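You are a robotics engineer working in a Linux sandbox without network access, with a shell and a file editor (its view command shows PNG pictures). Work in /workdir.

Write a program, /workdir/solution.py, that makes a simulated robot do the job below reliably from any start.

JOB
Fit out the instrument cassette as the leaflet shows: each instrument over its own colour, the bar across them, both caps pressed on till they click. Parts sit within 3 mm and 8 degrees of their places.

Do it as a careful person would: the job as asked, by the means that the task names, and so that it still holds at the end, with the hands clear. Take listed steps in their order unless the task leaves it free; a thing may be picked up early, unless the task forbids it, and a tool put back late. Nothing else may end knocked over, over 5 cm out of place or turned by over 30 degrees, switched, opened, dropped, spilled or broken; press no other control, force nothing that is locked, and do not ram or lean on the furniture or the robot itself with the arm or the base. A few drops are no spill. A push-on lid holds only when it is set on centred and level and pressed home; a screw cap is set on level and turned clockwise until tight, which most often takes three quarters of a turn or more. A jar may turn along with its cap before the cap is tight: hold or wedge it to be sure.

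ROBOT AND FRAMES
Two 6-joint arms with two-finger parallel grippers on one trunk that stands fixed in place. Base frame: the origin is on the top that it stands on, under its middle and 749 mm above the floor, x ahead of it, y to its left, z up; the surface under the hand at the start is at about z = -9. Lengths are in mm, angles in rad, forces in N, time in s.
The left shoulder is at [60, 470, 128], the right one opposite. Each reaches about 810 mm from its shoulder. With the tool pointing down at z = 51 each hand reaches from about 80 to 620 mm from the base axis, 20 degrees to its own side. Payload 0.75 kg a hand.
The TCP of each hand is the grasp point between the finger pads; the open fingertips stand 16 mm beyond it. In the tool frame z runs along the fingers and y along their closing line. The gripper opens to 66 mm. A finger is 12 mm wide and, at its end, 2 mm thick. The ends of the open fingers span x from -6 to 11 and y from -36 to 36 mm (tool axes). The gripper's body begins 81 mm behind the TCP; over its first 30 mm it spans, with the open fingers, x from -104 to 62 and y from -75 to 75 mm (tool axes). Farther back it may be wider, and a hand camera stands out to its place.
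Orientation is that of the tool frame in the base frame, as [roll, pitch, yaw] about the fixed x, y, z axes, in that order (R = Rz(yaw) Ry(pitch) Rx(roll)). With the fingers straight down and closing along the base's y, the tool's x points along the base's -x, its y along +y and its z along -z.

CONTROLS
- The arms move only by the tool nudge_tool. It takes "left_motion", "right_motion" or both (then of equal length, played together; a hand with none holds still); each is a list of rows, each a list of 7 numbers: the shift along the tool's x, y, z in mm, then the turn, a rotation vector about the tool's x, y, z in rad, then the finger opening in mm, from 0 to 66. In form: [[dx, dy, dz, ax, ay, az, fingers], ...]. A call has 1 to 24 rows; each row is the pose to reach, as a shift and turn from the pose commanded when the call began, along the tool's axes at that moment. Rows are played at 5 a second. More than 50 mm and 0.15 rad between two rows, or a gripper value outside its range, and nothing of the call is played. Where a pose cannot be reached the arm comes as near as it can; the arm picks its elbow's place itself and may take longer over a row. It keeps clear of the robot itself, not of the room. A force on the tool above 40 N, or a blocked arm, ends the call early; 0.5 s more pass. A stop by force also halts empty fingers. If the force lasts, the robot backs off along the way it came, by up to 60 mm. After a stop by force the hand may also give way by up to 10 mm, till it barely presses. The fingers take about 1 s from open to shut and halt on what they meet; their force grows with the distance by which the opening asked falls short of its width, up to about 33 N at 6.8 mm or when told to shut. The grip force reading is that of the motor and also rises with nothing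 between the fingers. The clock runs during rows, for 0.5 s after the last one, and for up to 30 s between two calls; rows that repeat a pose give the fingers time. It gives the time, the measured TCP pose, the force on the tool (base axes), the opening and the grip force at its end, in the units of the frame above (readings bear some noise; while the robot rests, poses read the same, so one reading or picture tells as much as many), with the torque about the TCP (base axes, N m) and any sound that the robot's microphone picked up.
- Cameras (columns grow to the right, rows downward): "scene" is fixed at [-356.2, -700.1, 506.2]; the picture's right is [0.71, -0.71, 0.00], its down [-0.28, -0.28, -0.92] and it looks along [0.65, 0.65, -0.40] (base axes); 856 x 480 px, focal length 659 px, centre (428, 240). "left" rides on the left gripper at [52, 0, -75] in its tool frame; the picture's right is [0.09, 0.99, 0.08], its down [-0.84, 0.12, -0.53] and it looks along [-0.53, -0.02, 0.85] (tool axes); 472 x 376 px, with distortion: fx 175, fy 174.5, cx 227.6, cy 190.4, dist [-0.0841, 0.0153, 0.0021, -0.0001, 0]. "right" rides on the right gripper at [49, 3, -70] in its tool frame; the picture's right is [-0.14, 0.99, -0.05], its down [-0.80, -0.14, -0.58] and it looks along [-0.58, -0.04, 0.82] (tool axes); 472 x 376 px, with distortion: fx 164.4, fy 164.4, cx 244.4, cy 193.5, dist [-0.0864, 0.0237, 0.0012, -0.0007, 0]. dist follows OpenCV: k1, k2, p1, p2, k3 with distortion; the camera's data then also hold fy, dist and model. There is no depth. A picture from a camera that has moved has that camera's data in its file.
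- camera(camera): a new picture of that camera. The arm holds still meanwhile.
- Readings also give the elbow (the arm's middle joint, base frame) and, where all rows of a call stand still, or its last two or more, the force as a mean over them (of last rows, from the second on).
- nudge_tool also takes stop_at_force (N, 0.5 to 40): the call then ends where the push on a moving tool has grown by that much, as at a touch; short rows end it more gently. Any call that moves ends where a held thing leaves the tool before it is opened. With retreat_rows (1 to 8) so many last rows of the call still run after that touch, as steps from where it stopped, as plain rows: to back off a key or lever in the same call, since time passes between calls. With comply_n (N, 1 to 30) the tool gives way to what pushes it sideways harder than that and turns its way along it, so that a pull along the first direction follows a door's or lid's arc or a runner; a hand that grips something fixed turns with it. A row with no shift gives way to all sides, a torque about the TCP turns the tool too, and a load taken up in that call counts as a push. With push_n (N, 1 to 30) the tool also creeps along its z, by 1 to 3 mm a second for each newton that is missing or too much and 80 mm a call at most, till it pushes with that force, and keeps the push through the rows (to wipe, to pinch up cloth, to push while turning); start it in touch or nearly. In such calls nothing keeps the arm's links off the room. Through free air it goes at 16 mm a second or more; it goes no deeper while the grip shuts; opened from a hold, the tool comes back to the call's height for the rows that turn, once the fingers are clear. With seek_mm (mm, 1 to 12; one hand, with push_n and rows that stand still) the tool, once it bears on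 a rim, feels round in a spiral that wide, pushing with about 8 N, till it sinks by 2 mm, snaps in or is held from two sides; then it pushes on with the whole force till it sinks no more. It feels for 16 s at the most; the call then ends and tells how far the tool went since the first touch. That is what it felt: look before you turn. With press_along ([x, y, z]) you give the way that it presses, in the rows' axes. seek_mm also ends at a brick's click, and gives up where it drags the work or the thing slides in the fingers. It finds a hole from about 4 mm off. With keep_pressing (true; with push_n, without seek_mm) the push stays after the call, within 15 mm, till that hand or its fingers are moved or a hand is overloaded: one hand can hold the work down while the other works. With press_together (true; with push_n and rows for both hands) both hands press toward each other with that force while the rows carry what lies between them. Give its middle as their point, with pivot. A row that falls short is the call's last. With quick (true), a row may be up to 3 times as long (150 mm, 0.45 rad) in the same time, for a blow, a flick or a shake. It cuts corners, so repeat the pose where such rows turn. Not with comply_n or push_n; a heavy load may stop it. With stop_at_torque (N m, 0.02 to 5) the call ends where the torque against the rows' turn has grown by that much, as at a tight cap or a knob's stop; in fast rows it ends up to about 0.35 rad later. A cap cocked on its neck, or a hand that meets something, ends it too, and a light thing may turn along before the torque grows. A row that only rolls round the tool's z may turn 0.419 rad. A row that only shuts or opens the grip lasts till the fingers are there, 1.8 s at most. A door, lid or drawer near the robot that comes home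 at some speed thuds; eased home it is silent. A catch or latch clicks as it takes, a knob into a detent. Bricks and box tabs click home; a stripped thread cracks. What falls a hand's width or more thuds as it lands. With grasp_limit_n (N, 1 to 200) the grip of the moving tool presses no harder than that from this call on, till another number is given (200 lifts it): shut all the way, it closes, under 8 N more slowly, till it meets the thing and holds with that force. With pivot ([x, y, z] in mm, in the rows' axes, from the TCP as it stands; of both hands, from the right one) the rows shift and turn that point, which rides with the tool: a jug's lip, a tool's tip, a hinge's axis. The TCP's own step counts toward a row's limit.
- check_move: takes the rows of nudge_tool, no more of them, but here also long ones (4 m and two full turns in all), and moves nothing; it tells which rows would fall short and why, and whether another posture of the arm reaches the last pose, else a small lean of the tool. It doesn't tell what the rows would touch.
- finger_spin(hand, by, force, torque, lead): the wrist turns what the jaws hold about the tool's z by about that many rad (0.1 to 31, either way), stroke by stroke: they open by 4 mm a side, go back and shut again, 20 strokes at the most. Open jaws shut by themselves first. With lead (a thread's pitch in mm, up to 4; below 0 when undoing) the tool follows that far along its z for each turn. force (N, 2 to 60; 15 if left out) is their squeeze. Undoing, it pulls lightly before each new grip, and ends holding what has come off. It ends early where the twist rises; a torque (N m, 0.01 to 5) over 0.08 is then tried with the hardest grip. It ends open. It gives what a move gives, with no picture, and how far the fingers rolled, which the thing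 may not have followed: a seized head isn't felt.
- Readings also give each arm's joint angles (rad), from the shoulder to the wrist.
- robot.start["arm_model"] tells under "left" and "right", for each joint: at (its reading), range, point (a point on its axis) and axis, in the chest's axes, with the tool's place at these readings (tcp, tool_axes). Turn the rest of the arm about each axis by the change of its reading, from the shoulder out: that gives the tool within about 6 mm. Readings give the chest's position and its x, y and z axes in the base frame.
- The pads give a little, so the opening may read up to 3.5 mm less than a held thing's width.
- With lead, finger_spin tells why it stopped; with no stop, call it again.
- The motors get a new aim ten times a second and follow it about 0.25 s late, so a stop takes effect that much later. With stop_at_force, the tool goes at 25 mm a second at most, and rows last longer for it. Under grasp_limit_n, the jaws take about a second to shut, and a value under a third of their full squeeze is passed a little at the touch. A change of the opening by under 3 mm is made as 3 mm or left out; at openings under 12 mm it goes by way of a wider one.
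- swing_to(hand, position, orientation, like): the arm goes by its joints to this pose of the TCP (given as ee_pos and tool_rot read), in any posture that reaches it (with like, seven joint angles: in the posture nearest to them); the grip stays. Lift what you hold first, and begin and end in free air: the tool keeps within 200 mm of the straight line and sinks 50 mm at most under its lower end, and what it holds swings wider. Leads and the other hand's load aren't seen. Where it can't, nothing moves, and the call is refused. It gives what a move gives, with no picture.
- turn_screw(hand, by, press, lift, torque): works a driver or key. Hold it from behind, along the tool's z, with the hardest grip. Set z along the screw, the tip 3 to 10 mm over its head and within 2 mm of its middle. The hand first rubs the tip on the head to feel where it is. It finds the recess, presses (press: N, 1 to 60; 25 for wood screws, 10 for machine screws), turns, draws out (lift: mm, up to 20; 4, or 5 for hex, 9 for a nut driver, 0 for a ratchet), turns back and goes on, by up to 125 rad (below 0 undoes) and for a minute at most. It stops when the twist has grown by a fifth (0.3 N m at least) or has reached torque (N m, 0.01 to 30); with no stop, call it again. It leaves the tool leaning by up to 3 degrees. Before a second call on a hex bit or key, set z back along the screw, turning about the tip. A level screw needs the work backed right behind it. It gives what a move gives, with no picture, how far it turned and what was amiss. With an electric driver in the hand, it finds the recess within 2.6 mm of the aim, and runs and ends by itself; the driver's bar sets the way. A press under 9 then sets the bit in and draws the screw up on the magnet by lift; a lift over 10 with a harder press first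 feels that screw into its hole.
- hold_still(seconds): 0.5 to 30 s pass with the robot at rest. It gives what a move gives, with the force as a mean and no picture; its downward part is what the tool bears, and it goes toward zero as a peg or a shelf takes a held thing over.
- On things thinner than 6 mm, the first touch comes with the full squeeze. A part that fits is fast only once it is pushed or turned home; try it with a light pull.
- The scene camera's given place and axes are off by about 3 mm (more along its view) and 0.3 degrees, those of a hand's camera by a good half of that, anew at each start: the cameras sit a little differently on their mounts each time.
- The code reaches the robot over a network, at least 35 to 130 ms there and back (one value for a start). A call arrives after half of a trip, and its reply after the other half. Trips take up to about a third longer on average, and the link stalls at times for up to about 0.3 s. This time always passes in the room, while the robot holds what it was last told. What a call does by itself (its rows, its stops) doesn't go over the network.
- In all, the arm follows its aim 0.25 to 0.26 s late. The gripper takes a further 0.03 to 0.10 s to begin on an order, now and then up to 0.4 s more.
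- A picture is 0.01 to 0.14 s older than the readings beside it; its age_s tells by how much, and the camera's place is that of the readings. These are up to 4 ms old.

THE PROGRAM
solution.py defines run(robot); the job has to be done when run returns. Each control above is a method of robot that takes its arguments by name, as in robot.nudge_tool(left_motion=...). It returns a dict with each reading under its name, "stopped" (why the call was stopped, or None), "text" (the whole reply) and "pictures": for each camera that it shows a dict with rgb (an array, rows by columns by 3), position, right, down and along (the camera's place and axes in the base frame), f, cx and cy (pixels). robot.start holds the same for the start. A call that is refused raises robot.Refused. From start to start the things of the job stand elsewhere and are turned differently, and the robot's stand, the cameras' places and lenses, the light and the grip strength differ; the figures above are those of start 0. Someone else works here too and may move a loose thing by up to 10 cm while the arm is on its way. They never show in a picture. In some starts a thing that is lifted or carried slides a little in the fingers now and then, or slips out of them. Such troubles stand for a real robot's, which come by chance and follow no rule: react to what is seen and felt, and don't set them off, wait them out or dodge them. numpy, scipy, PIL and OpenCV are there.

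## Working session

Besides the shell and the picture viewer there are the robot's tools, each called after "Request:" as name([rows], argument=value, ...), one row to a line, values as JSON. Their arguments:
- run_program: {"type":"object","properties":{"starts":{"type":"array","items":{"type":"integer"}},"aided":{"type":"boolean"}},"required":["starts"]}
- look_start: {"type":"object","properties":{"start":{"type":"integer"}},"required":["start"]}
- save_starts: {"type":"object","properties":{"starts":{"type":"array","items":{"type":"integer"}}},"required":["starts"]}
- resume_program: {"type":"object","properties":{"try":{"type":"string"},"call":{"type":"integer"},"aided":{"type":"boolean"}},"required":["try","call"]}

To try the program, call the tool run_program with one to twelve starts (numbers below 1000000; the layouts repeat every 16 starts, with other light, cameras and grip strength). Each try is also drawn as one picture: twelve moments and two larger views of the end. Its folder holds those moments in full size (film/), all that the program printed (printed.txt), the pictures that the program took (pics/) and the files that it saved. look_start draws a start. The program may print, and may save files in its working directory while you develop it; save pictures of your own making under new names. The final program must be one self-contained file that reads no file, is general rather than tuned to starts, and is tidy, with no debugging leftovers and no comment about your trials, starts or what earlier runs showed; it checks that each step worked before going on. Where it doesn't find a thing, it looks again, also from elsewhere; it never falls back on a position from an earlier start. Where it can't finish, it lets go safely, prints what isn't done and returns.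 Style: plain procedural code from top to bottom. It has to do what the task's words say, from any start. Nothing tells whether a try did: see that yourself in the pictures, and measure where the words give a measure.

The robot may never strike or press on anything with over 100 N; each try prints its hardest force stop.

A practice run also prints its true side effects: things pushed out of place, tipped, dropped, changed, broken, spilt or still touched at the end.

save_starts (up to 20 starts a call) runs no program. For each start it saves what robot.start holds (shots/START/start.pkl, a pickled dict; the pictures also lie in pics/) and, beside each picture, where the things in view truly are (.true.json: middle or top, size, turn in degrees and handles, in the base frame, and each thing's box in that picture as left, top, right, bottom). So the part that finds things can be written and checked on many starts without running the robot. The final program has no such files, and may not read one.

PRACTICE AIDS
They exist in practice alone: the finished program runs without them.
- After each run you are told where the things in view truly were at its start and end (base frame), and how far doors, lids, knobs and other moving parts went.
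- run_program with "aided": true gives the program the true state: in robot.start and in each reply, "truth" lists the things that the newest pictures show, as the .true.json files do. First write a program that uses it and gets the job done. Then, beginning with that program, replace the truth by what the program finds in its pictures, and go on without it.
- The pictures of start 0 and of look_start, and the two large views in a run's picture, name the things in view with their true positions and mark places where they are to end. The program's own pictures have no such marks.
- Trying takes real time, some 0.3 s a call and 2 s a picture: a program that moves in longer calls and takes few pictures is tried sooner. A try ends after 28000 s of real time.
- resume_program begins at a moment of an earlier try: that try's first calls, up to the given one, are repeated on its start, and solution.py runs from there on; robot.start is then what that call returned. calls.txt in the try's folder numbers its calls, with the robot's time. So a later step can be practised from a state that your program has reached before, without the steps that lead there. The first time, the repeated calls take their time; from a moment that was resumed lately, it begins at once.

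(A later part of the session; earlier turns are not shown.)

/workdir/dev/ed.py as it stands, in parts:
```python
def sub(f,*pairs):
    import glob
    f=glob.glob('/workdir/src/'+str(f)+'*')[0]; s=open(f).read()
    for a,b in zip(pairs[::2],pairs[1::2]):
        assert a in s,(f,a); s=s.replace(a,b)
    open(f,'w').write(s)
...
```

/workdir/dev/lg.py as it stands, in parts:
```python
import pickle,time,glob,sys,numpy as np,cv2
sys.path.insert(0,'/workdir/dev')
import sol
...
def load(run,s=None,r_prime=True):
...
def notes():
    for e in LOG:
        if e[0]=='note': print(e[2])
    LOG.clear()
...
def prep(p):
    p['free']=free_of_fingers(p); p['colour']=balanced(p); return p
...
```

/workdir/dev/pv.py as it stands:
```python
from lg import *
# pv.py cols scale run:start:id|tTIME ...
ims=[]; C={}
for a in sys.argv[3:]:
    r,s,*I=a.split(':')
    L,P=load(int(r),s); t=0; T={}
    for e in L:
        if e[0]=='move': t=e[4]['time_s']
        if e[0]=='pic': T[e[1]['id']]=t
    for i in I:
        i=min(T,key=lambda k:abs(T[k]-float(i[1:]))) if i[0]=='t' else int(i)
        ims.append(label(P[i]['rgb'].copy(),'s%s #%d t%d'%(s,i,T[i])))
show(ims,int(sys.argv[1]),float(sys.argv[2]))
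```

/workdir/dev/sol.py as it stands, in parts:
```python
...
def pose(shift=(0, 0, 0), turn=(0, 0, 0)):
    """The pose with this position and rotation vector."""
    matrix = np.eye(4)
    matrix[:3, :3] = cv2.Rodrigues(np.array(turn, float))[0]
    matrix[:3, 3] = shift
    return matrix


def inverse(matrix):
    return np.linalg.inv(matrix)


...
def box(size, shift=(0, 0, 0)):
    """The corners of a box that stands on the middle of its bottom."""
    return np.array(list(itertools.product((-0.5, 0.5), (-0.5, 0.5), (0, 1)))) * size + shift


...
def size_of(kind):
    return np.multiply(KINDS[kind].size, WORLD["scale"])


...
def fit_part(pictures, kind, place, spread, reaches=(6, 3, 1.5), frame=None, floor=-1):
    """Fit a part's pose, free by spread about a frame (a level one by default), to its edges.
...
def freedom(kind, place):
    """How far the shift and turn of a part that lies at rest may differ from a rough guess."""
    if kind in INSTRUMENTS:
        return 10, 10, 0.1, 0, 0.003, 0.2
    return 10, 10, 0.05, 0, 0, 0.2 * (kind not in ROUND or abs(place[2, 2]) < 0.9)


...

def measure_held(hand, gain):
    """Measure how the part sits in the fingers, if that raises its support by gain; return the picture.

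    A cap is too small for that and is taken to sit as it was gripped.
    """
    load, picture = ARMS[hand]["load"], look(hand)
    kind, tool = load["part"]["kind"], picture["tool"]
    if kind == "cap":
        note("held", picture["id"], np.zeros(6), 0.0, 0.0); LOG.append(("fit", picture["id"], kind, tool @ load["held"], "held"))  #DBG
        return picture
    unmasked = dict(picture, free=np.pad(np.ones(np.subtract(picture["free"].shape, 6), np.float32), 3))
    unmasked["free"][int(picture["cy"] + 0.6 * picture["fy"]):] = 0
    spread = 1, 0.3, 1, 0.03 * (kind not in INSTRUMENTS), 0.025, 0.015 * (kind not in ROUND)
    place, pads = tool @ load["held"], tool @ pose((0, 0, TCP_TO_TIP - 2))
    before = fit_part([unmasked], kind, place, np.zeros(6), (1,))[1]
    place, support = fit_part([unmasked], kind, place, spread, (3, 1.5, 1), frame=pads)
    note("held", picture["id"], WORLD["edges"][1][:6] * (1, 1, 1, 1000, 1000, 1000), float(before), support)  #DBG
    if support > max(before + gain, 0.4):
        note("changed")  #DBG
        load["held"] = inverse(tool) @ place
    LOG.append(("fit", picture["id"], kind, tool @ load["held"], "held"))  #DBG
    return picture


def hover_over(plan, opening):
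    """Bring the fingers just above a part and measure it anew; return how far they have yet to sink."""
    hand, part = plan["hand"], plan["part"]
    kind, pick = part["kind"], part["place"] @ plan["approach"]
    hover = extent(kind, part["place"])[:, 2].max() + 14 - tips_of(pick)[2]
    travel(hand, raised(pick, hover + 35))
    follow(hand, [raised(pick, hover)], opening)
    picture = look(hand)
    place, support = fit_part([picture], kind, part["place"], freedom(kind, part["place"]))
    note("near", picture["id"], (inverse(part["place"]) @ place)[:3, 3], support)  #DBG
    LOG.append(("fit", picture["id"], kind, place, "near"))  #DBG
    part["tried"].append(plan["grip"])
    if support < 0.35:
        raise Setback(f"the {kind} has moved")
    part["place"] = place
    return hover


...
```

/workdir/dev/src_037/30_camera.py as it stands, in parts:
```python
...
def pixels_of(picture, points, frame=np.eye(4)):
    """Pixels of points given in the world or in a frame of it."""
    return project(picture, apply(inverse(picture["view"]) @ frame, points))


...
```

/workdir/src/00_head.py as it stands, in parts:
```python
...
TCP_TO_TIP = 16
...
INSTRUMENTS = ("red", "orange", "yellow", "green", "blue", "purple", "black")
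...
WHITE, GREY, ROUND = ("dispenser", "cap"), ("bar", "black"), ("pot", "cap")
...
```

```bash
cd /workdir && cat src/30_camera.py | sed -n 1,60p && cat > /tmp/e.py <<'E'
import sys; sys.path.insert(0,'/workdir/dev')
from ed import *
sub('70','''def measure_held(hand, gain):''','''def measurable(picture, kind, place):
    """Which shifts and turns of a part a close view tells. A bar's ends must both show for its lengthwise one."""
    in_view = pixels_of(picture, box(size_of(kind)), place)[:, 1].min() > 8
    return np.array([kind != "bar" or in_view, 1, 1, 1, 1, 1])


def measure_held(hand, gain):''',
'''    spread = 1, 0.3, 1, 0.03 * (kind not in INSTRUMENTS), 0.025, 0.015 * (kind not in ROUND)
    place, pads = tool @ load["held"], tool @ pose((0, 0, TCP_TO_TIP - 2))
''','''    place, pads = tool @ load["held"], tool @ pose((0, 0, TCP_TO_TIP - 2))
    spread = 1, 0.3, 1, 0.03 * (kind not in INSTRUMENTS), 0.025, 0.015 * (kind not in ROUND)
    spread = spread * measurable(picture, kind, place)
''',
'''    place, support = fit_part([picture], kind, part["place"], freedom(kind, part["place"]))
''','''    spread = freedom(kind, part["place"]) * measurable(picture, kind, part["place"])
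    place, support = fit_part([picture], kind, part["place"], spread)
''')
E
python3 /tmp/e.py && python3 build.py && cd dev && cat > s5.py <<'E'
from lg import *
import re
for d in sorted(glob.glob('/workdir/runs/03[3467]_*')):
    r,s=map(int,re.findall(r'(\d+)_start(\d+)',d)[0])
    if '==== bar' not in open(d+'/notes.txt').read(): continue
    L,P=load(r,s)
    F=[e for e in L if e[0]=='fit' and e[2]=='bar' and e[4] in('over','near','held')][:3]
    if [f[4] for f in F]!=['over','near','held']: continue
    p=prep(P[F[1][1]]); q=P[F[2][1]]
    top=pixels_of(p, box(size_of('bar')), F[0][3])[:,1].min(); top2=pixels_of(q, box(size_of('bar')), F[2][3])[:,1].min()
    pl,su=fit_part([p],'bar',F[0][3],freedom('bar',F[0][3])*measurable(p,'bar',F[0][3]))
    print(r,s,p['hand'],'top %.0f %.0f'%(top,top2),(inverse(F[0][3])@F[1][3])[:3,3],(inverse(F[0][3])@pl)[:3,3],'%.2f'%su)
E
python3 s5.py
```

```text
# ---------------------------------------------------------------- pictures

def camera_pose(picture, errors, table):
    """Where a picture was truly taken from, given the arm's errors."""
    hand = picture["hand"]
    return (arm_base(hand, errors, table) @ forward_kinematics(hand, picture["joints"] + errors[:6])
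            @ ARMS[hand]["mount"] @ pose(errors[6:9], errors[9:12]))


def stated_pose(picture):
    """Where a picture was taken from according to the robot."""
    axes = np.column_stack([picture["right"], picture["down"], picture["along"]])
    return pose(picture["position"], turn_of(axes))


def look(hand):
    """A picture from a hand's camera, with the camera's true pose as its "view"."""
    arm = ARMS[hand]
    reply = WORLD["robot"].camera(camera=hand)
    picture = dict(reply["pictures"][hand], hand=hand, width=WORLD["reply"][hand + "_gripper_width"])
    picture["joints"] = inverse_kinematics(hand, stated_pose(picture) @ inverse(arm["mount"]))
    picture["view"] = camera_pose(picture, arm["errors"], WORLD["table"])
    picture["tool"] = tool_pose(hand, picture["joints"])
    picture["id"] = sum(e[0] == "pic" for e in LOG)  #DBG
    LOG.append(("pic", dict(picture), reply.get("truth")))  #DBG
    picture["free"] = free_of_fingers(picture)
    picture["colour"] = balanced(picture)
    return picture


def project(picture, points):
    """Pixels of points given in the camera's frame; far outside where they are not in view."""
    depth = np.maximum(points[..., 2], 1e-3)
    x, y = points[..., 0] / depth, points[..., 1] / depth
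    r2 = np.minimum(x * x + y * y, 9)
    k1, k2, p1, p2, k3 = picture["dist"]
    gain = 1 + r2 * (k1 + r2 * (k2 + r2 * k3))
    column = picture["f"] * (x * gain + 2 * p1 * x * y + p2 * (r2 + 2 * x * x)) + picture["cx"]
    row = picture["fy"] * (y * gain + p1 * (r2 + 2 * y * y) + 2 * p2 * x * y) + picture["cy"]
    return np.where(r2[..., None] < 9, np.stack([column, row], -1) - 0.5, -1e4)


def pixels_of(picture, points, frame=np.eye(4)):
    """Pixels of points given in the world or in a frame of it."""
    return project(picture, apply(inverse(picture["view"]) @ frame, points))


def rays(picture, pixels):
    """Directions of pixels in the camera's frame, scaled to a depth of 1."""
    lens = np.array([[picture["f"], 0, picture["cx"] - 0.5],
                     [0, picture["fy"], picture["cy"] - 0.5], [0, 0, 1]])
    flat = cv2.undistortPointsIter(np.asarray(pixels, float).reshape(-1, 1, 2), lens,
                                   np.array(picture["dist"], float), None, None, (3, 30, 1e-6))
    return np.c_[flat[:, 0], np.ones(len(flat))]


def sample(image, pixels, outside=0):
    """An image's values at a grid of pixel positions."""
    pixels = pixels.astype(np.float32)
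    return cv2.remap(image, pixels[..., 0], pixels[..., 1], cv2.INTER_CUBIC, borderValue=[outside] * 3)
33 34 right top -6 4 [-0.09  0.4  -0.13] [ 0.    0.48 -0.35] 0.67
33 36 right top 52 63 [0.07 0.4  0.3 ] [0.07 0.4  0.3 ] 0.86
33 39 right top -6 11 [-3.45  0.13  0.02] [ 0.    0.09 -0.52] 0.52
33 40 right top 23 20 [ 0.42  0.42 -0.54] [ 0.42  0.42 -0.54] 0.70
33 42 right top 6 -0 [ 0.41 -0.24  0.12] [ 0.   -0.3   0.09] 0.94
33 46 right top 21 42 [-1.05  0.48  0.05] [-1.05  0.48  0.05] 0.92
33 48 right top 2 -5 [ 1.23  0.19 -0.03] [ 0.    0.25 -0.89] 0.57
33 51 right top 6 12 [-0.21  0.25  0.01] [ 0.    0.26 -0.14] 0.98
33 57 right top 7 1 [ 0.09  0.07 -0.46] [ 0.    0.09 -0.4 ] 0.76
33 65 right top 6 4 [ 0.08  0.49 -0.01] [-0.    0.51  0.08] 0.82
34 54 right top 16 25 [-0.72 -0.31  0.51] [-0.72 -0.31  0.51] 0.78
34 59 right top -16 -5 [-0.9   0.47 -0.01] [ 0.    0.47 -0.08] 0.85
34 61 right top -12 -34 [ 0.39  0.81 -0.2 ] [ 0.    0.5  -0.64] 0.64
34 63 right top 29 30 [ 0.17 -0.11 -0.23] [ 0.17 -0.11 -0.23] 0.86
34 66 right top -10 -2 [-0.75  0.17  0.04] [-0.    0.15 -0.23] 0.74
34 69 right top 23 30 [-0.61  0.27 -0.28] [-0.61  0.27 -0.28] 0.64
34 71 right top -66 -59 [-1.36  0.43 -0.01] [ 0.    0.38 -0.11] 0.68
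34 72 right top 0 -7 [ 0.82  1.12 -0.81] [ 0.    0.72 -1.29] 0.46
34 79 right top 11 22 [-0.41  0.28 -0.19] [-0.41  0.28 -0.19] 0.79
36 73 right top 44 40 [ 0.09  0.19 -0.07] [ 0.09  0.19 -0.07] 0.71
36 75 right top -15 -31 [-0.65  0.22 -0.04] [ 0.    0.19 -0.13] 0.97
36 76 right top 21 17 [ 0.28  1.2  -0.01] [ 0.28  1.2  -0.01] 0.67
37 61 right top -16 -54 [-5.08 -0.25  0.03] [ 0.    0.62 -0.06] 0.74
37 66 right top -21 5 [-0.07  0.21  0.12] [-0.    0.21  0.08] 0.99
37 67 right top -37 -30 [-0.74  0.23  0.12] [-0.    0.24  0.01] 0.97
37 73 right top 48 41 [ 0.5   0.4  -0.02] [ 0.5   0.4  -0.02] 0.78
37 75 right top -22 -30 [ 0.02 -0.08  0.07] [-0.   -0.08  0.09] 0.91
37 76 right top 16 15 [ 0.34  1.03 -0.24] [ 0.34  1.03 -0.24] 0.67
37 91 right top -11 -9 [-0.25  0.11 -0.19] [-0.    0.12 -0.09] 0.60
```

Request:
run_program(starts=[82,83,84,85,86,88,90,92,93,94,95,96])

```text
start 82: the program ran to its end; ended at 715 s after 542 calls; force stops 0; side effects: none; picture: runs/038_start82/film.png
truly, at the start (base frame, mm): instrument comb middle [148.0, 90.0, 3.0], turned -80.0 degrees; instrument comb middle [503.0, -174.0, 3.0], turned -137.0 degrees; red mirror middle [265.0, 448.0, 11.0], turned -117.0 degrees; orange probe middle [335.0, 586.0, 11.0], turned -117.0 degrees; yellow explorer middle [230.0, 379.0, 11.0], turned 63.0 degrees; green scaler middle [300.0, 517.0, 11.0], turned -116.0 degrees; blue plugger middle [317.0, 552.0, 11.0], turned -117.0 degrees; purple burnisher middle [282.0, 483.0, 11.0], turned -117.0 degrees; black excavator middle [247.0, 414.0, 11.0], turned -117.0 degrees; dappen pot middle [251.0, -105.0, 9.0], turned -64.0 degrees; bur holder middle [341.0, -72.0, 12.0], turned 3.0 degrees; pellet dispenser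 middle [339.0, -149.0, 9.0], turned 19.0 degrees; hold-down bar middle [285.0, -215.0, -2.0], turned -3.0 degrees; bar cap middle [89.0, 336.0, 0.0], turned 89.0 degrees; bar cap middle [25.0, 166.0, 0.0], turned 58.0 degrees; instrument cassette middle [308.0, 115.0, 15.0], turned -84.0 degrees
truly, at the end (base frame, mm): instrument comb middle [340.0, 137.0, 6.0], turned 96.0 degrees; instrument comb middle [277.0, 130.0, 6.0], turned 96.0 degrees; red mirror middle [300.0, 207.0, 11.0], turned -84.0 degrees; orange probe middle [303.0, 182.0, 11.0], turned -84.0 degrees; yellow explorer middle [305.0, 158.0, 11.0], turned -84.0 degrees; green scaler middle [308.0, 133.0, 11.0], turned -84.0 degrees; blue plugger middle [311.0, 108.0, 11.0], turned -84.0 degrees; purple burnisher middle [313.0, 83.0, 11.0], turned -84.0 degrees; black excavator middle [316.0, 59.0, 11.0], turned -84.0 degrees; dappen pot middle [376.0, 5.0, 12.0], turned 162.0 degrees; bur holder middle [324.0, 0.0, 16.0], turned -84.0 degrees; pellet dispenser middle [269.0, -7.0, 12.0], turned -173.0 degrees; hold-down bar middle [308.0, 134.0, 23.0], turned -83.0 degrees; bar cap middle [319.0, 35.0, 37.0], turned -84.0 degrees; bar cap middle [297.0, 233.0, 37.0], turned -83.0 degrees; model molar middle [340.0, -422.0, 23.0], turned -84.0 degrees
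212 Trying again: the comb has moved
The cassette is fitted out.

start 83: the program ran to its end; ended at 653 s after 524 calls; force stops 0; side effects: none; picture: runs/038_start83/film.png
truly, at the start (base frame, mm): instrument comb middle [351.0, -366.0, 9.0], turned -177.0 degrees; instrument comb middle [175.0, -315.0, 9.0], turned 2.0 degrees; red mirror middle [318.0, 378.0, 17.0], turned -112.0 degrees; orange probe middle [350.0, 540.0, 18.0], turned -109.0 degrees; yellow explorer middle [270.0, 309.0, 18.0], turned 71.0 degrees; green scaler middle [309.0, 424.0, 18.0], turned -109.0 degrees; blue plugger middle [336.0, 502.0, 18.0], turned -109.0 degrees; purple burnisher middle [322.0, 464.0, 18.0], turned -109.0 degrees; black excavator middle [282.0, 347.0, 18.0], turned -109.0 degrees; dappen pot middle [176.0, -133.0, 15.0], turned 163.0 degrees; bur holder middle [165.0, -204.0, 19.0], turned 17.0 degrees; pellet dispenser middle [393.0, -183.0, 15.0], turned 41.0 degrees; hold-down bar middle [390.0, -278.0, 4.0], turned -11.0 degrees; bar cap middle [497.0, 35.0, 6.0], turned -37.0 degrees; bar cap middle [225.0, 218.0, 6.0], turned -88.0 degrees; instrument cassette middle [358.0, 60.0, 22.0], turned -92.0 degrees
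truly, at the end (base frame, mm): instrument comb middle [327.0, 86.0, 13.0], turned 88.0 degrees; instrument comb middle [393.0, 84.0, 13.0], turned -92.0 degrees; red mirror middle [362.0, 164.0, 18.0], turned -92.0 degrees; orange probe middle [362.0, 137.0, 18.0], turned -92.0 degrees; yellow explorer middle [361.0, 111.0, 18.0], turned -91.0 degrees; green scaler middle [360.0, 84.0, 18.0], turned -91.0 degrees; blue plugger middle [360.0, 58.0, 18.0], turned -92.0 degrees; purple burnisher middle [358.0, 32.0, 18.0], turned -91.0 degrees; black excavator middle [357.0, 6.0, 18.0], turned -91.0 degrees; dappen pot middle [412.0, -59.0, 19.0], turned -37.0 degrees; bur holder middle [355.0, -57.0, 23.0], turned -92.0 degrees; pellet dispenser middle [298.0, -56.0, 19.0], turned -1.0 degrees; hold-down bar middle [360.0, 86.0, 30.0], turned -92.0 degrees; bar cap middle [356.0, -20.0, 45.0], turned -134.0 degrees; bar cap middle [362.0, 190.0, 45.0], turned 141.0 degrees; instrument rest middle [309.0, 425.0, 11.0], turned -109.0 degrees
The cassette is fitted out.

start 84: the program ran to its end; ended at 732 s after 530 calls; force stops 0; side effects: none; picture: runs/038_start84/film.png
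truly, at the start (base frame, mm): instrument comb middle [472.0, 12.0, 9.0], turned 89.0 degrees; instrument comb middle [133.0, -9.0, 9.0], turned 93.0 degrees; red mirror middle [278.0, 406.0, 18.0], turned -109.0 degrees; orange probe middle [252.0, 329.0, 18.0], turned -109.0 degrees; yellow explorer middle [239.0, 290.0, 18.0], turned 71.0 degrees; green scaler middle [292.0, 444.0, 18.0], turned -109.0 degrees; blue plugger middle [319.0, 520.0, 18.0], turned -109.0 degrees; purple burnisher middle [266.0, 366.0, 18.0], turned -109.0 degrees; black excavator middle [305.0, 482.0, 18.0], turned -109.0 degrees; dappen pot middle [297.0, -167.0, 15.0], turned 92.0 degrees; bur holder middle [524.0, -360.0, 19.0], turned 105.0 degrees; pellet dispenser middle [353.0, -372.0, 15.0], turned -91.0 degrees; hold-down bar middle [362.0, -236.0, 5.0], turned 29.0 degrees; bar cap middle [521.0, 540.0, 6.0], turned 24.0 degrees; bar cap middle [402.0, 309.0, 6.0], turned 106.0 degrees; instrument cassette middle [350.0, 64.0, 22.0], turned -89.0 degrees
truly, at the end (base frame, mm): instrument comb middle [319.0, 88.0, 13.0], turned -89.0 degrees; instrument comb middle [385.0, 89.0, 13.0], turned 91.0 degrees; red mirror middle [352.0, 166.0, 18.0], turned -89.0 degrees; orange probe middle [352.0, 140.0, 18.0], turned -89.0 degrees; yellow explorer middle [351.0, 114.0, 18.0], turned -89.0 degrees; green scaler middle [352.0, 89.0, 18.0], turned -90.0 degrees; blue plugger middle [353.0, 62.0, 18.0], turned -89.0 degrees; purple burnisher middle [353.0, 37.0, 18.0], turned -89.0 degrees; black excavator middle [354.0, 10.0, 18.0], turned -89.0 degrees; dappen pot middle [410.0, -52.0, 19.0], turned -94.0 degrees; bur holder middle [354.0, -52.0, 23.0], turned -89.0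 degrees; pellet dispenser middle [298.0, -53.0, 19.0], turned 91.0 degrees; hold-down bar middle [352.0, 90.0, 30.0], turned 91.0 degrees; bar cap middle [353.0, -15.0, 44.0], turned -114.0 degrees; bar cap middle [351.0, 194.0, 44.0], turned 179.0 degrees; model molar middle [329.0, -472.0, 30.0], turned -89.0 degrees
The cassette is fitted out.

start 85: the program ran to its end; ended at 757 s after 612 calls; force stops 0; side effects: none; picture: runs/038_start85/film.png
truly, at the start (base frame, mm): instrument comb middle [299.0, -118.0, 2.0], turned -8.0 degrees; instrument comb middle [144.0, -6.0, 2.0], turned 83.0 degrees; red mirror middle [458.0, 403.0, 11.0], turned -113.0 degrees; orange probe middle [504.0, 511.0, 11.0], turned -113.0 degrees; yellow explorer middle [415.0, 295.0, 11.0], turned 67.0 degrees; green scaler middle [489.0, 475.0, 11.0], turned -113.0 degrees; blue plugger middle [474.0, 440.0, 11.0], turned -113.0 degrees; purple burnisher middle [445.0, 368.0, 11.0], turned -113.0 degrees; black excavator middle [429.0, 331.0, 11.0], turned -113.0 degrees; dappen pot middle [604.0, -153.0, 8.0], turned 92.0 degrees; bur holder middle [113.0, -262.0, 12.0], turned 121.0 degrees; pellet dispenser middle [281.0, -292.0, 8.0], turned -63.0 degrees; hold-down bar middle [319.0, -206.0, -2.0], turned -22.0 degrees; bar cap middle [264.0, 286.0, 0.0], turned -76.0 degrees; bar cap middle [156.0, 349.0, 0.0], turned -77.0 degrees; instrument cassette middle [369.0, 91.0, 15.0], turned -91.0 degrees
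truly, at the end (base frame, mm): instrument comb middle [404.0, 114.0, 6.0], turned -91.0 degrees; instrument comb middle [341.0, 115.0, 6.0], turned -91.0 degrees; red mirror middle [374.0, 189.0, 11.0], turned -91.0 degrees; orange probe middle [373.0, 164.0, 11.0], turned -91.0 degrees; yellow explorer middle [373.0, 139.0, 11.0], turned -91.0 degrees; green scaler middle [372.0, 114.0, 11.0], turned -91.0 degrees; blue plugger middle [371.0, 89.0, 11.0], turned -91.0 degrees; purple burnisher middle [370.0, 65.0, 11.0], turned -91.0 degrees; black excavator middle [370.0, 39.0, 11.0], turned -91.0 degrees; dappen pot middle [422.0, -23.0, 12.0], turned 113.0 degrees; bur holder middle [369.0, -21.0, 16.0], turned -91.0 degrees; pellet dispenser middle [315.0, -21.0, 12.0], turned -92.0 degrees; hold-down bar middle [372.0, 115.0, 23.0], turned 89.0 degrees; bar cap middle [374.0, 215.0, 37.0], turned 135.0 degrees; bar cap middle [369.0, 15.0, 37.0], turned 87.0 degrees; model molar middle [340.0, -421.0, 23.0], turned -95.0 degrees
204 Trying again: the comb has moved
613 Trying again: the right arm stopped: stopped in row 6 (right hand): the held thing left the tool; the commanded pose is now the measured one
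The cassette is fitted out.

start 86: the program ran to its end; ended at 670 s after 524 calls; force stops 0; side effects: none; picture: runs/038_start86/film.png
truly, at the start (base frame, mm): instrument comb middle [507.0, -302.0, 9.0], turned 148.0 degrees; instrument comb middle [188.0, -258.0, 9.0], turned -28.0 degrees; red mirror middle [356.0, 332.0, 17.0], turned -98.0 degrees; orange probe middle [372.0, 449.0, 17.0], turned -98.0 degrees; yellow explorer middle [344.0, 255.0, 17.0], turned 82.0 degrees; green scaler middle [367.0, 409.0, 17.0], turned 82.0 degrees; blue plugger middle [377.0, 487.0, 17.0], turned -98.0 degrees; purple burnisher middle [361.0, 371.0, 17.0], turned -98.0 degrees; black excavator middle [350.0, 294.0, 17.0], turned -98.0 degrees; dappen pot middle [140.0, -66.0, 15.0], turned 102.0 degrees; bur holder middle [158.0, 10.0, 18.0], turned -82.0 degrees; pellet dispenser middle [403.0, -168.0, 15.0], turned -82.0 degrees; hold-down bar middle [390.0, -217.0, 5.0], turned 13.0 degrees; bar cap middle [488.0, 446.0, 6.0], turned 149.0 degrees; bar cap middle [455.0, 262.0, 6.0], turned 103.0 degrees; instrument rest middle [361.0, 371.0, 11.0], turned -98.0 degrees
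truly, at the end (base frame, mm): instrument comb middle [319.0, 99.0, 12.0], turned -91.0 degrees; instrument comb middle [382.0, 97.0, 12.0], turned -92.0 degrees; red mirror middle [354.0, 173.0, 17.0], turned -92.0 degrees; orange probe middle [353.0, 147.0, 17.0], turned -92.0 degrees; yellow explorer middle [352.0, 123.0, 17.0], turned -92.0 degrees; green scaler middle [351.0, 98.0, 17.0], turned -92.0 degrees; blue plugger middle [349.0, 73.0, 17.0], turned -92.0 degrees; purple burnisher middle [349.0, 48.0, 17.0], turned -92.0 degrees; black excavator middle [348.0, 22.0, 17.0], turned -92.0 degrees; dappen pot middle [401.0, -39.0, 18.0], turned -2.0 degrees; bur holder middle [347.0, -37.0, 22.0], turned 88.0 degrees; pellet dispenser middle [293.0, -36.0, 18.0], turned -91.0 degrees; hold-down bar middle [350.0, 99.0, 29.0], turned 89.0 degrees; bar cap middle [347.0, -2.0, 43.0], turned 176.0 degrees; bar cap middle [353.0, 199.0, 43.0], turned -47.0 degrees; model molar middle [309.0, -466.0, 27.0], turned -92.0 degrees
The cassette is fitted out.

start 88: the program ran to its end; ended at 752 s after 542 calls; force stops 0; side effects: none; picture: runs/038_start88/film.png
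truly, at the start (base frame, mm): instrument comb middle [182.0, -7.0, 2.0], turned -82.0 degrees; instrument comb middle [130.0, -276.0, 2.0], turned -93.0 degrees; red mirror middle [376.0, 466.0, 11.0], turned 87.0 degrees; orange probe middle [367.0, 267.0, 11.0], turned 87.0 degrees; yellow explorer middle [374.0, 426.0, 11.0], turned -93.0 degrees; green scaler middle [371.0, 346.0, 11.0], turned 87.0 degrees; blue plugger middle [369.0, 307.0, 11.0], turned 87.0 degrees; purple burnisher middle [372.0, 386.0, 11.0], turned 87.0 degrees; black excavator middle [364.0, 228.0, 11.0], turned -93.0 degrees; dappen pot middle [472.0, -255.0, 8.0], turned -150.0 degrees; bur holder middle [460.0, -400.0, 12.0], turned -119.0 degrees; pellet dispenser middle [264.0, -264.0, 8.0], turned 66.0 degrees; hold-down bar middle [355.0, -206.0, -2.0], turned -4.0 degrees; bar cap middle [238.0, 168.0, 0.0], turned 29.0 degrees; instrument cassette middle [350.0, 38.0, 15.0], turned -90.0 degrees; instrument rest middle [370.0, 346.0, 4.0], turned -93.0 degrees
truly, at the end (base frame, mm): instrument comb middle [385.0, 59.0, 6.0], turned 90.0 degrees; instrument comb middle [321.0, 59.0, 6.0], turned 90.0 degrees; red mirror middle [354.0, 135.0, 11.0], turned -90.0 degrees; orange probe middle [353.0, 109.0, 11.0], turned -90.0 degrees; yellow explorer middle [353.0, 84.0, 11.0], turned -90.0 degrees; green scaler middle [353.0, 58.0, 11.0], turned -90.0 degrees; blue plugger middle [353.0, 33.0, 11.0], turned -90.0 degrees; purple burnisher middle [352.0, 7.0, 11.0], turned -90.0 degrees; black excavator middle [353.0, -18.0, 11.0], turned -90.0 degrees; dappen pot middle [408.0, -78.0, 12.0], turned 52.0 degrees; bur holder middle [353.0, -78.0, 16.0], turned 90.0 degrees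; pellet dispenser middle [298.0, -79.0, 12.0], turned -90.0 degrees; hold-down bar middle [352.0, 60.0, 23.0], turned -90.0 degrees; bar cap middle [353.0, -42.0, 37.0], turned -2.0 degrees; model premolar middle [300.0, -465.0, 25.0], turned -107.0 degrees; model molar middle [354.0, -482.0, 24.0], turned -107.0 degrees
568 Trying again: the pot has moved
The cassette is fitted out.

start 90: the program ran to its end; ended at 745 s after 554 calls; force stops 0; side effects: none; picture: runs/038_start90/film.png
truly, at the start (base frame, mm): instrument comb middle [158.0, 33.0, 5.0], turned -100.0 degrees; instrument comb middle [428.0, -380.0, 5.0], turned -89.0 degrees; red mirror middle [272.0, 324.0, 14.0], turned -118.0 degrees; orange probe middle [253.0, 289.0, 14.0], turned -118.0 degrees; yellow explorer middle [234.0, 253.0, 14.0], turned 62.0 degrees; green scaler middle [347.0, 466.0, 14.0], turned -118.0 degrees; blue plugger middle [310.0, 396.0, 14.0], turned -118.0 degrees; purple burnisher middle [329.0, 431.0, 14.0], turned -118.0 degrees; black excavator middle [291.0, 360.0, 14.0], turned -118.0 degrees; dappen pot middle [505.0, -292.0, 12.0], turned -149.0 degrees; bur holder middle [43.0, -128.0, 15.0], turned 42.0 degrees; pellet dispenser middle [224.0, -365.0, 12.0], turned 105.0 degrees; hold-down bar middle [206.0, -238.0, 1.0], turned -3.0 degrees; bar cap middle [201.0, 502.0, 3.0], turned 55.0 degrees; bar cap middle [394.0, 248.0, 3.0], turned -178.0 degrees; instrument cassette middle [354.0, 31.0, 19.0], turned -94.0 degrees
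truly, at the end (base frame, mm): instrument comb middle [391.0, 51.0, 9.0], turned 87.0 degrees; instrument comb middle [325.0, 55.0, 9.0], turned 87.0 degrees; red mirror middle [364.0, 130.0, 14.0], turned -94.0 degrees; orange probe middle [361.0, 104.0, 14.0], turned -93.0 degrees; yellow explorer middle [359.0, 79.0, 14.0], turned -93.0 degrees; green scaler middle [357.0, 53.0, 14.0], turned -93.0 degrees; blue plugger middle [357.0, 26.0, 14.0], turned -93.0 degrees; purple burnisher middle [355.0, 1.0, 14.0], turned -94.0 degrees; black excavator middle [354.0, -25.0, 14.0], turned -93.0 degrees; dappen pot middle [406.0, -90.0, 15.0], turned -123.0 degrees; bur holder middle [350.0, -87.0, 19.0], turned 87.0 degrees; pellet dispenser middle [295.0, -84.0, 15.0], turned 87.0 degrees; hold-down bar middle [358.0, 53.0, 27.0], turned -93.0 degrees; bar cap middle [352.0, -50.0, 41.0], turned 147.0 degrees; bar cap middle [364.0, 157.0, 41.0], turned 84.0 degrees; instrument rest middle [291.0, 360.0, 7.0], turned -118.0 degrees
212 Trying again: the comb has moved
The cassette is fitted out.

start 92: the program ran to its end; ended at 736 s after 551 calls; force stops 0; side effects: none; picture: runs/038_start92/film.png
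truly, at the start (base frame, mm): instrument comb middle [424.0, -69.0, 8.0], turned 81.0 degrees; instrument comb middle [205.0, -122.0, 8.0], turned 3.0 degrees; red mirror middle [282.0, 354.0, 17.0], turned -101.0 degrees; orange probe middle [311.0, 508.0, 17.0], turned -101.0 degrees; yellow explorer middle [289.0, 392.0, 17.0], turned 79.0 degrees; green scaler middle [297.0, 431.0, 17.0], turned 79.0 degrees; blue plugger middle [275.0, 315.0, 17.0], turned 79.0 degrees; purple burnisher middle [304.0, 469.0, 17.0], turned 79.0 degrees; black excavator middle [267.0, 276.0, 17.0], turned 79.0 degrees; dappen pot middle [220.0, -265.0, 14.0], turned -104.0 degrees; bur holder middle [167.0, -259.0, 18.0], turned -53.0 degrees; pellet dispenser middle [85.0, -329.0, 14.0], turned 74.0 degrees; hold-down bar middle [363.0, -239.0, 4.0], turned -26.0 degrees; bar cap middle [429.0, 246.0, 6.0], turned 146.0 degrees; bar cap middle [564.0, 390.0, 6.0], turned 130.0 degrees; instrument cassette middle [308.0, 79.0, 21.0], turned -92.0 degrees
truly, at the end (base frame, mm): instrument comb middle [280.0, 101.0, 12.0], turned -91.0 degrees; instrument comb middle [344.0, 100.0, 12.0], turned 89.0 degrees; red mirror middle [315.0, 175.0, 17.0], turned -91.0 degrees; orange probe middle [313.0, 150.0, 17.0], turned -91.0 degrees; yellow explorer middle [313.0, 125.0, 17.0], turned -91.0 degrees; green scaler middle [312.0, 100.0, 17.0], turned -91.0 degrees; blue plugger middle [312.0, 75.0, 17.0], turned -91.0 degrees; purple burnisher middle [312.0, 50.0, 17.0], turned -91.0 degrees; black excavator middle [310.0, 24.0, 17.0], turned -91.0 degrees; dappen pot middle [364.0, -38.0, 18.0], turned 40.0 degrees; bur holder middle [309.0, -36.0, 22.0], turned -91.0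 degrees; pellet dispenser middle [254.0, -36.0, 18.0], turned -91.0 degrees; hold-down bar middle [312.0, 100.0, 29.0], turned -91.0 degrees; bar cap middle [314.0, 202.0, 42.0], turned 131.0 degrees; bar cap middle [310.0, 0.0, 42.0], turned 90.0 degrees; model premolar middle [262.0, -384.0, 27.0], turned -147.0 degrees
214 Trying again: the comb has moved
The cassette is fitted out.

start 93: the program ran to its end; ended at 749 s after 536 calls; force stops 0; side effects: none; picture: runs/038_start93/film.png
truly, at the start (base frame, mm): instrument comb middle [349.0, -184.0, 4.0], turned -15.0 degrees; instrument comb middle [353.0, -432.0, 4.0], turned -18.0 degrees; red mirror middle [341.0, 346.0, 13.0], turned -125.0 degrees; orange probe middle [431.0, 478.0, 13.0], turned -124.0 degrees; yellow explorer middle [296.0, 280.0, 13.0], turned -124.0 degrees; green scaler middle [386.0, 412.0, 13.0], turned -124.0 degrees; blue plugger middle [318.0, 313.0, 13.0], turned -124.0 degrees; purple burnisher middle [409.0, 445.0, 13.0], turned -124.0 degrees; black excavator middle [363.0, 379.0, 13.0], turned -124.0 degrees; dappen pot middle [108.0, -341.0, 11.0], turned -108.0 degrees; bur holder middle [567.0, -333.0, 14.0], turned -18.0 degrees; pellet dispenser middle [222.0, -69.0, 11.0], turned 11.0 degrees; hold-down bar middle [399.0, -287.0, 0.0], turned -33.0 degrees; bar cap middle [230.0, 91.0, 2.0], turned 115.0 degrees; bar cap middle [552.0, 241.0, 2.0], turned 65.0 degrees; instrument cassette middle [403.0, 17.0, 17.0], turned -99.0 degrees
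truly, at the end (base frame, mm): instrument comb middle [377.0, 44.0, 8.0], turned -99.0 degrees; instrument comb middle [441.0, 35.0, 8.0], turned -99.0 degrees; red mirror middle [421.0, 115.0, 13.0], turned -99.0 degrees; orange probe middle [417.0, 89.0, 13.0], turned -99.0 degrees; yellow explorer middle [413.0, 64.0, 13.0], turned -99.0 degrees; green scaler middle [408.0, 39.0, 13.0], turned -99.0 degrees; blue plugger middle [404.0, 14.0, 13.0], turned -98.0 degrees; purple burnisher middle [402.0, -11.0, 13.0], turned -99.0 degrees; black excavator middle [398.0, -37.0, 13.0], turned -98.0 degrees; dappen pot middle [444.0, -106.0, 14.0], turned 98.0 degrees; bur holder middle [388.0, -98.0, 18.0], turned 81.0 degrees; pellet dispenser middle [334.0, -90.0, 14.0], turned -8.0 degrees; hold-down bar middle [409.0, 41.0, 26.0], turned -99.0 degrees; bar cap middle [424.0, 142.0, 40.0], turned -54.0 degrees; bar cap middle [394.0, -62.0, 40.0], turned -53.0 degrees; instrument rest middle [364.0, 380.0, 6.0], turned -125.0 degrees
The cassette is fitted out.

start 94: the program ran to its end; ended at 706 s after 554 calls; force stops 0; side effects: none; picture: runs/038_start94/film.png
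truly, at the start (base frame, mm): instrument comb middle [167.0, -26.0, 9.0], turned 107.0 degrees; instrument comb middle [366.0, -92.0, 9.0], turned 24.0 degrees; red mirror middle [395.0, 436.0, 18.0], turned -84.0 degrees; orange probe middle [379.0, 593.0, 18.0], turned -84.0 degrees; yellow explorer middle [401.0, 357.0, 18.0], turned 96.0 degrees; green scaler middle [398.0, 396.0, 18.0], turned -84.0 degrees; blue plugger middle [387.0, 516.0, 18.0], turned -84.0 degrees; purple burnisher middle [383.0, 554.0, 18.0], turned -84.0 degrees; black excavator middle [391.0, 475.0, 18.0], turned -84.0 degrees; dappen pot middle [505.0, -172.0, 15.0], turned 161.0 degrees; bur holder middle [395.0, -305.0, 19.0], turned -176.0 degrees; pellet dispenser middle [513.0, -262.0, 15.0], turned 112.0 degrees; hold-down bar middle [337.0, -237.0, 5.0], turned -17.0 degrees; bar cap middle [508.0, 180.0, 7.0], turned -2.0 degrees; bar cap middle [579.0, 390.0, 7.0], turned -48.0 degrees; instrument cassette middle [392.0, 109.0, 22.0], turned -92.0 degrees
truly, at the end (base frame, mm): instrument comb middle [425.0, 134.0, 13.0], turned -92.0 degrees; instrument comb middle [361.0, 136.0, 13.0], turned 88.0 degrees; red mirror middle [396.0, 211.0, 18.0], turned -92.0 degrees; orange probe middle [396.0, 185.0, 18.0], turned -92.0 degrees; yellow explorer middle [394.0, 160.0, 18.0], turned -92.0 degrees; green scaler middle [392.0, 135.0, 18.0], turned -92.0 degrees; blue plugger middle [392.0, 109.0, 18.0], turned -92.0 degrees; purple burnisher middle [392.0, 84.0, 18.0], turned -92.0 degrees; black excavator middle [390.0, 58.0, 18.0], turned -92.0 degrees; dappen pot middle [442.0, -5.0, 19.0], turned -84.0 degrees; bur holder middle [388.0, -3.0, 23.0], turned -92.0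 degrees; pellet dispenser middle [334.0, -2.0, 19.0], turned 178.0 degrees; hold-down bar middle [393.0, 135.0, 30.0], turned -92.0 degrees; bar cap middle [389.0, 34.0, 44.0], turned -94.0 degrees; bar cap middle [396.0, 238.0, 44.0], turned 103.0 degrees; model premolar middle [298.0, -426.0, 29.0], turned -92.0 degrees
The cassette is fitted out.

start 95: the program ran to its end; ended at 705 s after 547 calls; force stops 0; side effects: none; picture: runs/038_start95/film.png
truly, at the start (base frame, mm): instrument comb middle [118.0, -96.0, 4.0], turned -3.0 degrees; instrument comb middle [325.0, -134.0, 4.0], turned 3.0 degrees; red mirror middle [270.0, 301.0, 13.0], turned -88.0 degrees; orange probe middle [265.0, 427.0, 13.0], turned -88.0 degrees; yellow explorer middle [262.0, 509.0, 13.0], turned 92.0 degrees; green scaler middle [264.0, 468.0, 13.0], turned 92.0 degrees; blue plugger middle [267.0, 386.0, 13.0], turned -88.0 degrees; purple burnisher middle [268.0, 343.0, 13.0], turned 92.0 degrees; black excavator middle [261.0, 550.0, 13.0], turned -88.0 degrees; dappen pot middle [135.0, 56.0, 11.0], turned 155.0 degrees; bur holder middle [497.0, -224.0, 15.0], turned -153.0 degrees; pellet dispenser middle [549.0, -272.0, 11.0], turned 63.0 degrees; hold-down bar middle [235.0, -211.0, 0.0], turned -6.0 degrees; bar cap middle [374.0, 414.0, 2.0], turned 57.0 degrees; bar cap middle [415.0, 503.0, 2.0], turned -98.0 degrees; instrument cassette middle [304.0, 102.0, 18.0], turned -84.0 degrees
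truly, at the end (base frame, mm): instrument comb middle [337.0, 131.0, 8.0], turned 96.0 degrees; instrument comb middle [270.0, 125.0, 8.0], turned 96.0 degrees; red mirror middle [296.0, 208.0, 13.0], turned -85.0 degrees; orange probe middle [299.0, 180.0, 13.0], turned -85.0 degrees; yellow explorer middle [301.0, 154.0, 13.0], turned -85.0 degrees; green scaler middle [304.0, 128.0, 13.0], turned -85.0 degrees; blue plugger middle [305.0, 101.0, 13.0], turned -85.0 degrees; purple burnisher middle [309.0, 75.0, 13.0], turned -85.0 degrees; black excavator middle [311.0, 48.0, 13.0], turned -85.0 degrees; dappen pot middle [375.0, -11.0, 15.0], turned -96.0 degrees; bur holder middle [317.0, -15.0, 19.0], turned 96.0 degrees; pellet dispenser middle [261.0, -21.0, 15.0], turned -174.0 degrees; hold-down bar middle [303.0, 129.0, 26.0], turned -84.0 degrees; bar cap middle [292.0, 235.0, 41.0], turned -127.0 degrees; bar cap middle [313.0, 22.0, 41.0], turned 74.0 degrees; model molar middle [331.0, -434.0, 25.0], turned -84.0 degrees
The cassette is fitted out.

start 96: the program ran to its end; ended at 742 s after 545 calls; force stops 0; side effects: none; picture: runs/038_start96/film.png
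truly, at the start (base frame, mm): instrument comb middle [418.0, -399.0, 1.0], turned 33.0 degrees; instrument comb middle [184.0, -121.0, 1.0], turned -99.0 degrees; red mirror middle [300.0, 365.0, 10.0], turned -86.0 degrees; orange probe middle [295.0, 444.0, 10.0], turned -86.0 degrees; yellow explorer middle [313.0, 203.0, 10.0], turned 94.0 degrees; green scaler middle [298.0, 404.0, 10.0], turned -86.0 degrees; blue plugger middle [303.0, 324.0, 10.0], turned -86.0 degrees; purple burnisher middle [309.0, 243.0, 10.0], turned 94.0 degrees; black excavator middle [307.0, 283.0, 10.0], turned -86.0 degrees; dappen pot middle [387.0, -271.0, 8.0], turned 80.0 degrees; bur holder middle [343.0, -212.0, 12.0], turned -45.0 degrees; pellet dispenser middle [420.0, -224.0, 8.0], turned -36.0 degrees; hold-down bar middle [258.0, -298.0, -3.0], turned -6.0 degrees; bar cap middle [559.0, 464.0, -1.0], turned -169.0 degrees; bar cap middle [464.0, 255.0, -1.0], turned 51.0 degrees; instrument cassette middle [374.0, 22.0, 15.0], turned -91.0 degrees
truly, at the end (base frame, mm): instrument comb middle [343.0, 49.0, 5.0], turned 89.0 degrees; instrument comb middle [408.0, 47.0, 5.0], turned -91.0 degrees; red mirror middle [378.0, 125.0, 10.0], turned -91.0 degrees; orange probe middle [377.0, 99.0, 10.0], turned -91.0 degrees; yellow explorer middle [376.0, 73.0, 10.0], turned -91.0 degrees; green scaler middle [376.0, 47.0, 10.0], turned -91.0 degrees; blue plugger middle [376.0, 22.0, 10.0], turned -91.0 degrees; purple burnisher middle [374.0, -4.0, 10.0], turned -91.0 degrees; black excavator middle [375.0, -30.0, 10.0], turned -91.0 degrees; dappen pot middle [428.0, -94.0, 12.0], turned -36.0 degrees; bur holder middle [372.0, -93.0, 15.0], turned 89.0 degrees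; pellet dispenser middle [316.0, -92.0, 12.0], turned 179.0 degrees; hold-down bar middle [375.0, 48.0, 23.0], turned -91.0 degrees; bar cap middle [377.0, 151.0, 37.0], turned -138.0 degrees; bar cap middle [373.0, -55.0, 37.0], turned 136.0 degrees; instrument rest middle [303.0, 323.0, 3.0], turned -86.0 degrees
214 Trying again: the right arm stopped: stopped in row 8 (right hand): the held thing left the tool; the commanded pose is now the measured one
The cassette is fitted out.
```

View /workdir/runs/038_start88/film.png

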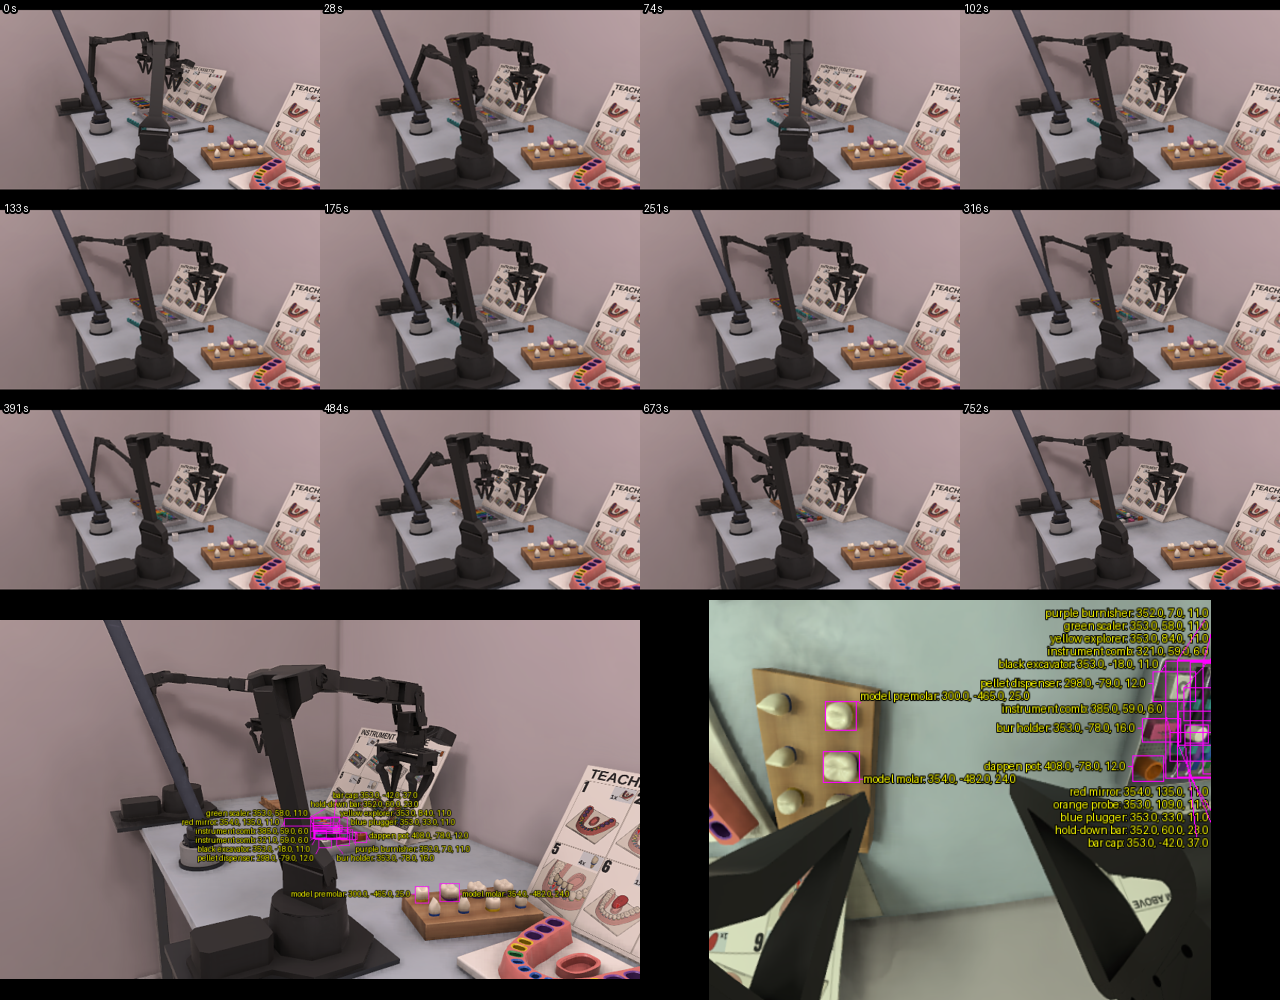

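```bash
cd /workdir && for d in runs/038_*; do echo -n "$d: "; awk '/====/{if(k)printf "%s:%d ",k,h; k=substr($3,1,4); h=0} / hop /{h++} /heard/{c++} END{printf "%s:%d  heard %d\n",k,h,c}' $d/notes.txt; done; grep -h heard runs/038_*/notes.txt | cut -d' ' -f2- | sed 's/[0-9.]\+/N/g' | sort | uniq -c; tail -32 runs/038_start88/notes.txt | cut -c1-150
```

```text
runs/038_start82: comb:3 comb:0 comb:1 red:1 oran:1 yell:1 gree:1 blue:1 purp:1 blac:1 disp:1 bur:1 pot:1 bar:1 cap:1 cap:1  heard 2
runs/038_start83: comb:1 comb:1 red:1 oran:1 yell:1 gree:1 blue:1 purp:1 blac:1 disp:1 bur:1 pot:1 bar:1 cap:2 cap:1  heard 2
runs/038_start84: comb:1 comb:3 red:1 oran:2 yell:1 gree:1 blue:1 purp:1 blac:1 disp:1 bur:1 pot:1 bar:1 cap:1 cap:1  heard 2
runs/038_start85: comb:1 comb:0 comb:1 red:1 oran:1 yell:1 gree:1 blue:1 purp:1 blac:1 disp:1 bur:1 pot:1 bar:0 bar:1 cap:2 cap:1  heard 2
runs/038_start86: comb:1 comb:1 red:1 oran:1 yell:1 gree:1 blue:2 purp:1 blac:2 disp:1 bur:1 pot:1 bar:1 cap:1 cap:1  heard 2
runs/038_start88: comb:1 comb:1 red:1 oran:1 yell:1 gree:1 blue:1 purp:1 blac:1 disp:1 bur:1 pot:0 pot:1 bar:1 cap:1 cap:1  heard 2
runs/038_start90: comb:1 comb:0 comb:1 red:1 oran:2 yell:1 gree:1 blue:1 purp:1 blac:2 disp:1 bur:1 pot:1 bar:1 cap:1 cap:1  heard 2
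runs/038_start92: comb:1 comb:0 comb:1 red:1 oran:1 yell:1 gree:1 blue:1 purp:1 blac:2 disp:1 bur:1 pot:1 bar:1 cap:1 cap:1  heard 2
runs/038_start93: comb:1 comb:1 red:1 oran:2 yell:1 gree:1 blue:1 purp:2 blac:2 disp:1 bur:1 pot:1 bar:1 cap:2 cap:4  heard 2
runs/038_start94: comb:3 comb:1 red:1 oran:1 yell:1 gree:1 blue:1 purp:2 blac:1 disp:1 bur:1 pot:1 bar:1 cap:1 cap:1  heard 2
runs/038_start95: comb:1 comb:1 red:1 oran:1 yell:2 gree:1 blue:1 purp:1 blac:1 disp:1 bur:2 pot:2 bar:2 cap:1 cap:1  heard 2
runs/038_start96: comb:1 comb:0 comb:1 red:1 oran:1 yell:1 gree:1 blue:1 purp:1 blac:1 disp:2 bur:1 pot:1 bar:1 cap:1 cap:1  heard 2
     24 heard snap
688 cassette 147 (array([0, 0]), array([-11.,   1.]), 64) [np.int64(52)] [ 0.31  0.55 -0.65] [ 0.76  2.06 -0.51]
689 held 148 [0. 0. 0. 0. 0. 0.] 0. 0.
689 cassette 148 (array([0, 0]), array([-11.,   3.]), 62) [np.int64(50)] [ 0.04 -0.3   0.23] [0.75 0.84 0.13]
691 hop 0 [0. 0.] [-0.1  -0.27  0.67 -0.1  -0.21  0.69] [ 2.9 -3.   7.1]
692 heard snap
692 down [-0.04  0.2  -0.6  -0.04  0.22 -0.63] [ 4.2 -3.7 15.3]
697 ==== cap
697 travel [-12.19  14.2 ]
707 over 149 [-1.34 -0.79  0.  ] 0.83
707 plan left 2.31 [ 6.28 -3.62 19.62] [-0.39  0.23 -0.89] [-0.77  0.45  0.45]
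707 travel [1.94]
710 near 150 [0.03 0.19 0.01] 0.94
712 settle 1 [-0.78 -0.51 -1.36]
713 settle 1 [ 0.01  0.62 -1.13]
715 grip 18.1 19.05 [-1.36  0.15  1.27]
717 held 151 [0. 0. 0. 0. 0. 0.] 0. 0.
717 travel [-56.18 -30.72 -28.72 -42.77 -16.15 -13.65 -18.6   -5.87  -5.81]
717 tight 5 39 [ 0.87 15.  ] [ 493 -156    0  983  306  300]457/350/455 [601.59 370.44  81.33] [353.24 -32.15  83.66]
725 held 152 [0. 0. 0. 0. 0. 0.] 0. 0.
725 cassette 152 (array([0, 0]), array([-4.,  5.]), 120) [np.int64(117)] [-0.51 -0.2  -0.11] [-0.73 -3.49 -0.27]
727 held 153 [0. 0. 0. 0. 0. 0.] 0. 0.
727 cassette 153 (array([0, 0]), array([-3.,  8.]), 133) [np.int64(128)] [ 0.13 -0.17  0.26] [-1.32  0.96 -0.03]
728 hop 0 [0. 0.] [-0.77  0.06  5.06 -0.77  0.01  4.93] [ 3.5 -1.8 11.8]
730 down [-0.54 -0.11  0.63 -0.54 -0.16  0.55] [ 4.1 -3.7  9.9]
731 press 6 [ 0.07 -0.22  0.03] [ 1.3  1.3 11.1]
732 press 9 [ 0.66 -1.55 -0.32] [ 3.2 -1.  13.7]
733 press 12 [ 0.66 -2.28 -0.59] [ 3.5 -0.5 15.3]
734 press 15 [ 1.25 -2.97 -0.57] [ 3.1 -2.1 18.7]
736 press 18 [ 1.59 -4.   -0.75] [-3.   5.6 17.2]
739 heard snap
739 press 21 [ 1.89 -4.59 -1.7 ] [ 4.2 -2.9 20.9]
752 cpu 43.92
```

```bash
cd /workdir/dev && python3 pv.py 2 1.4 38:88:152 38:88:153
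```

```text
(no output)
```

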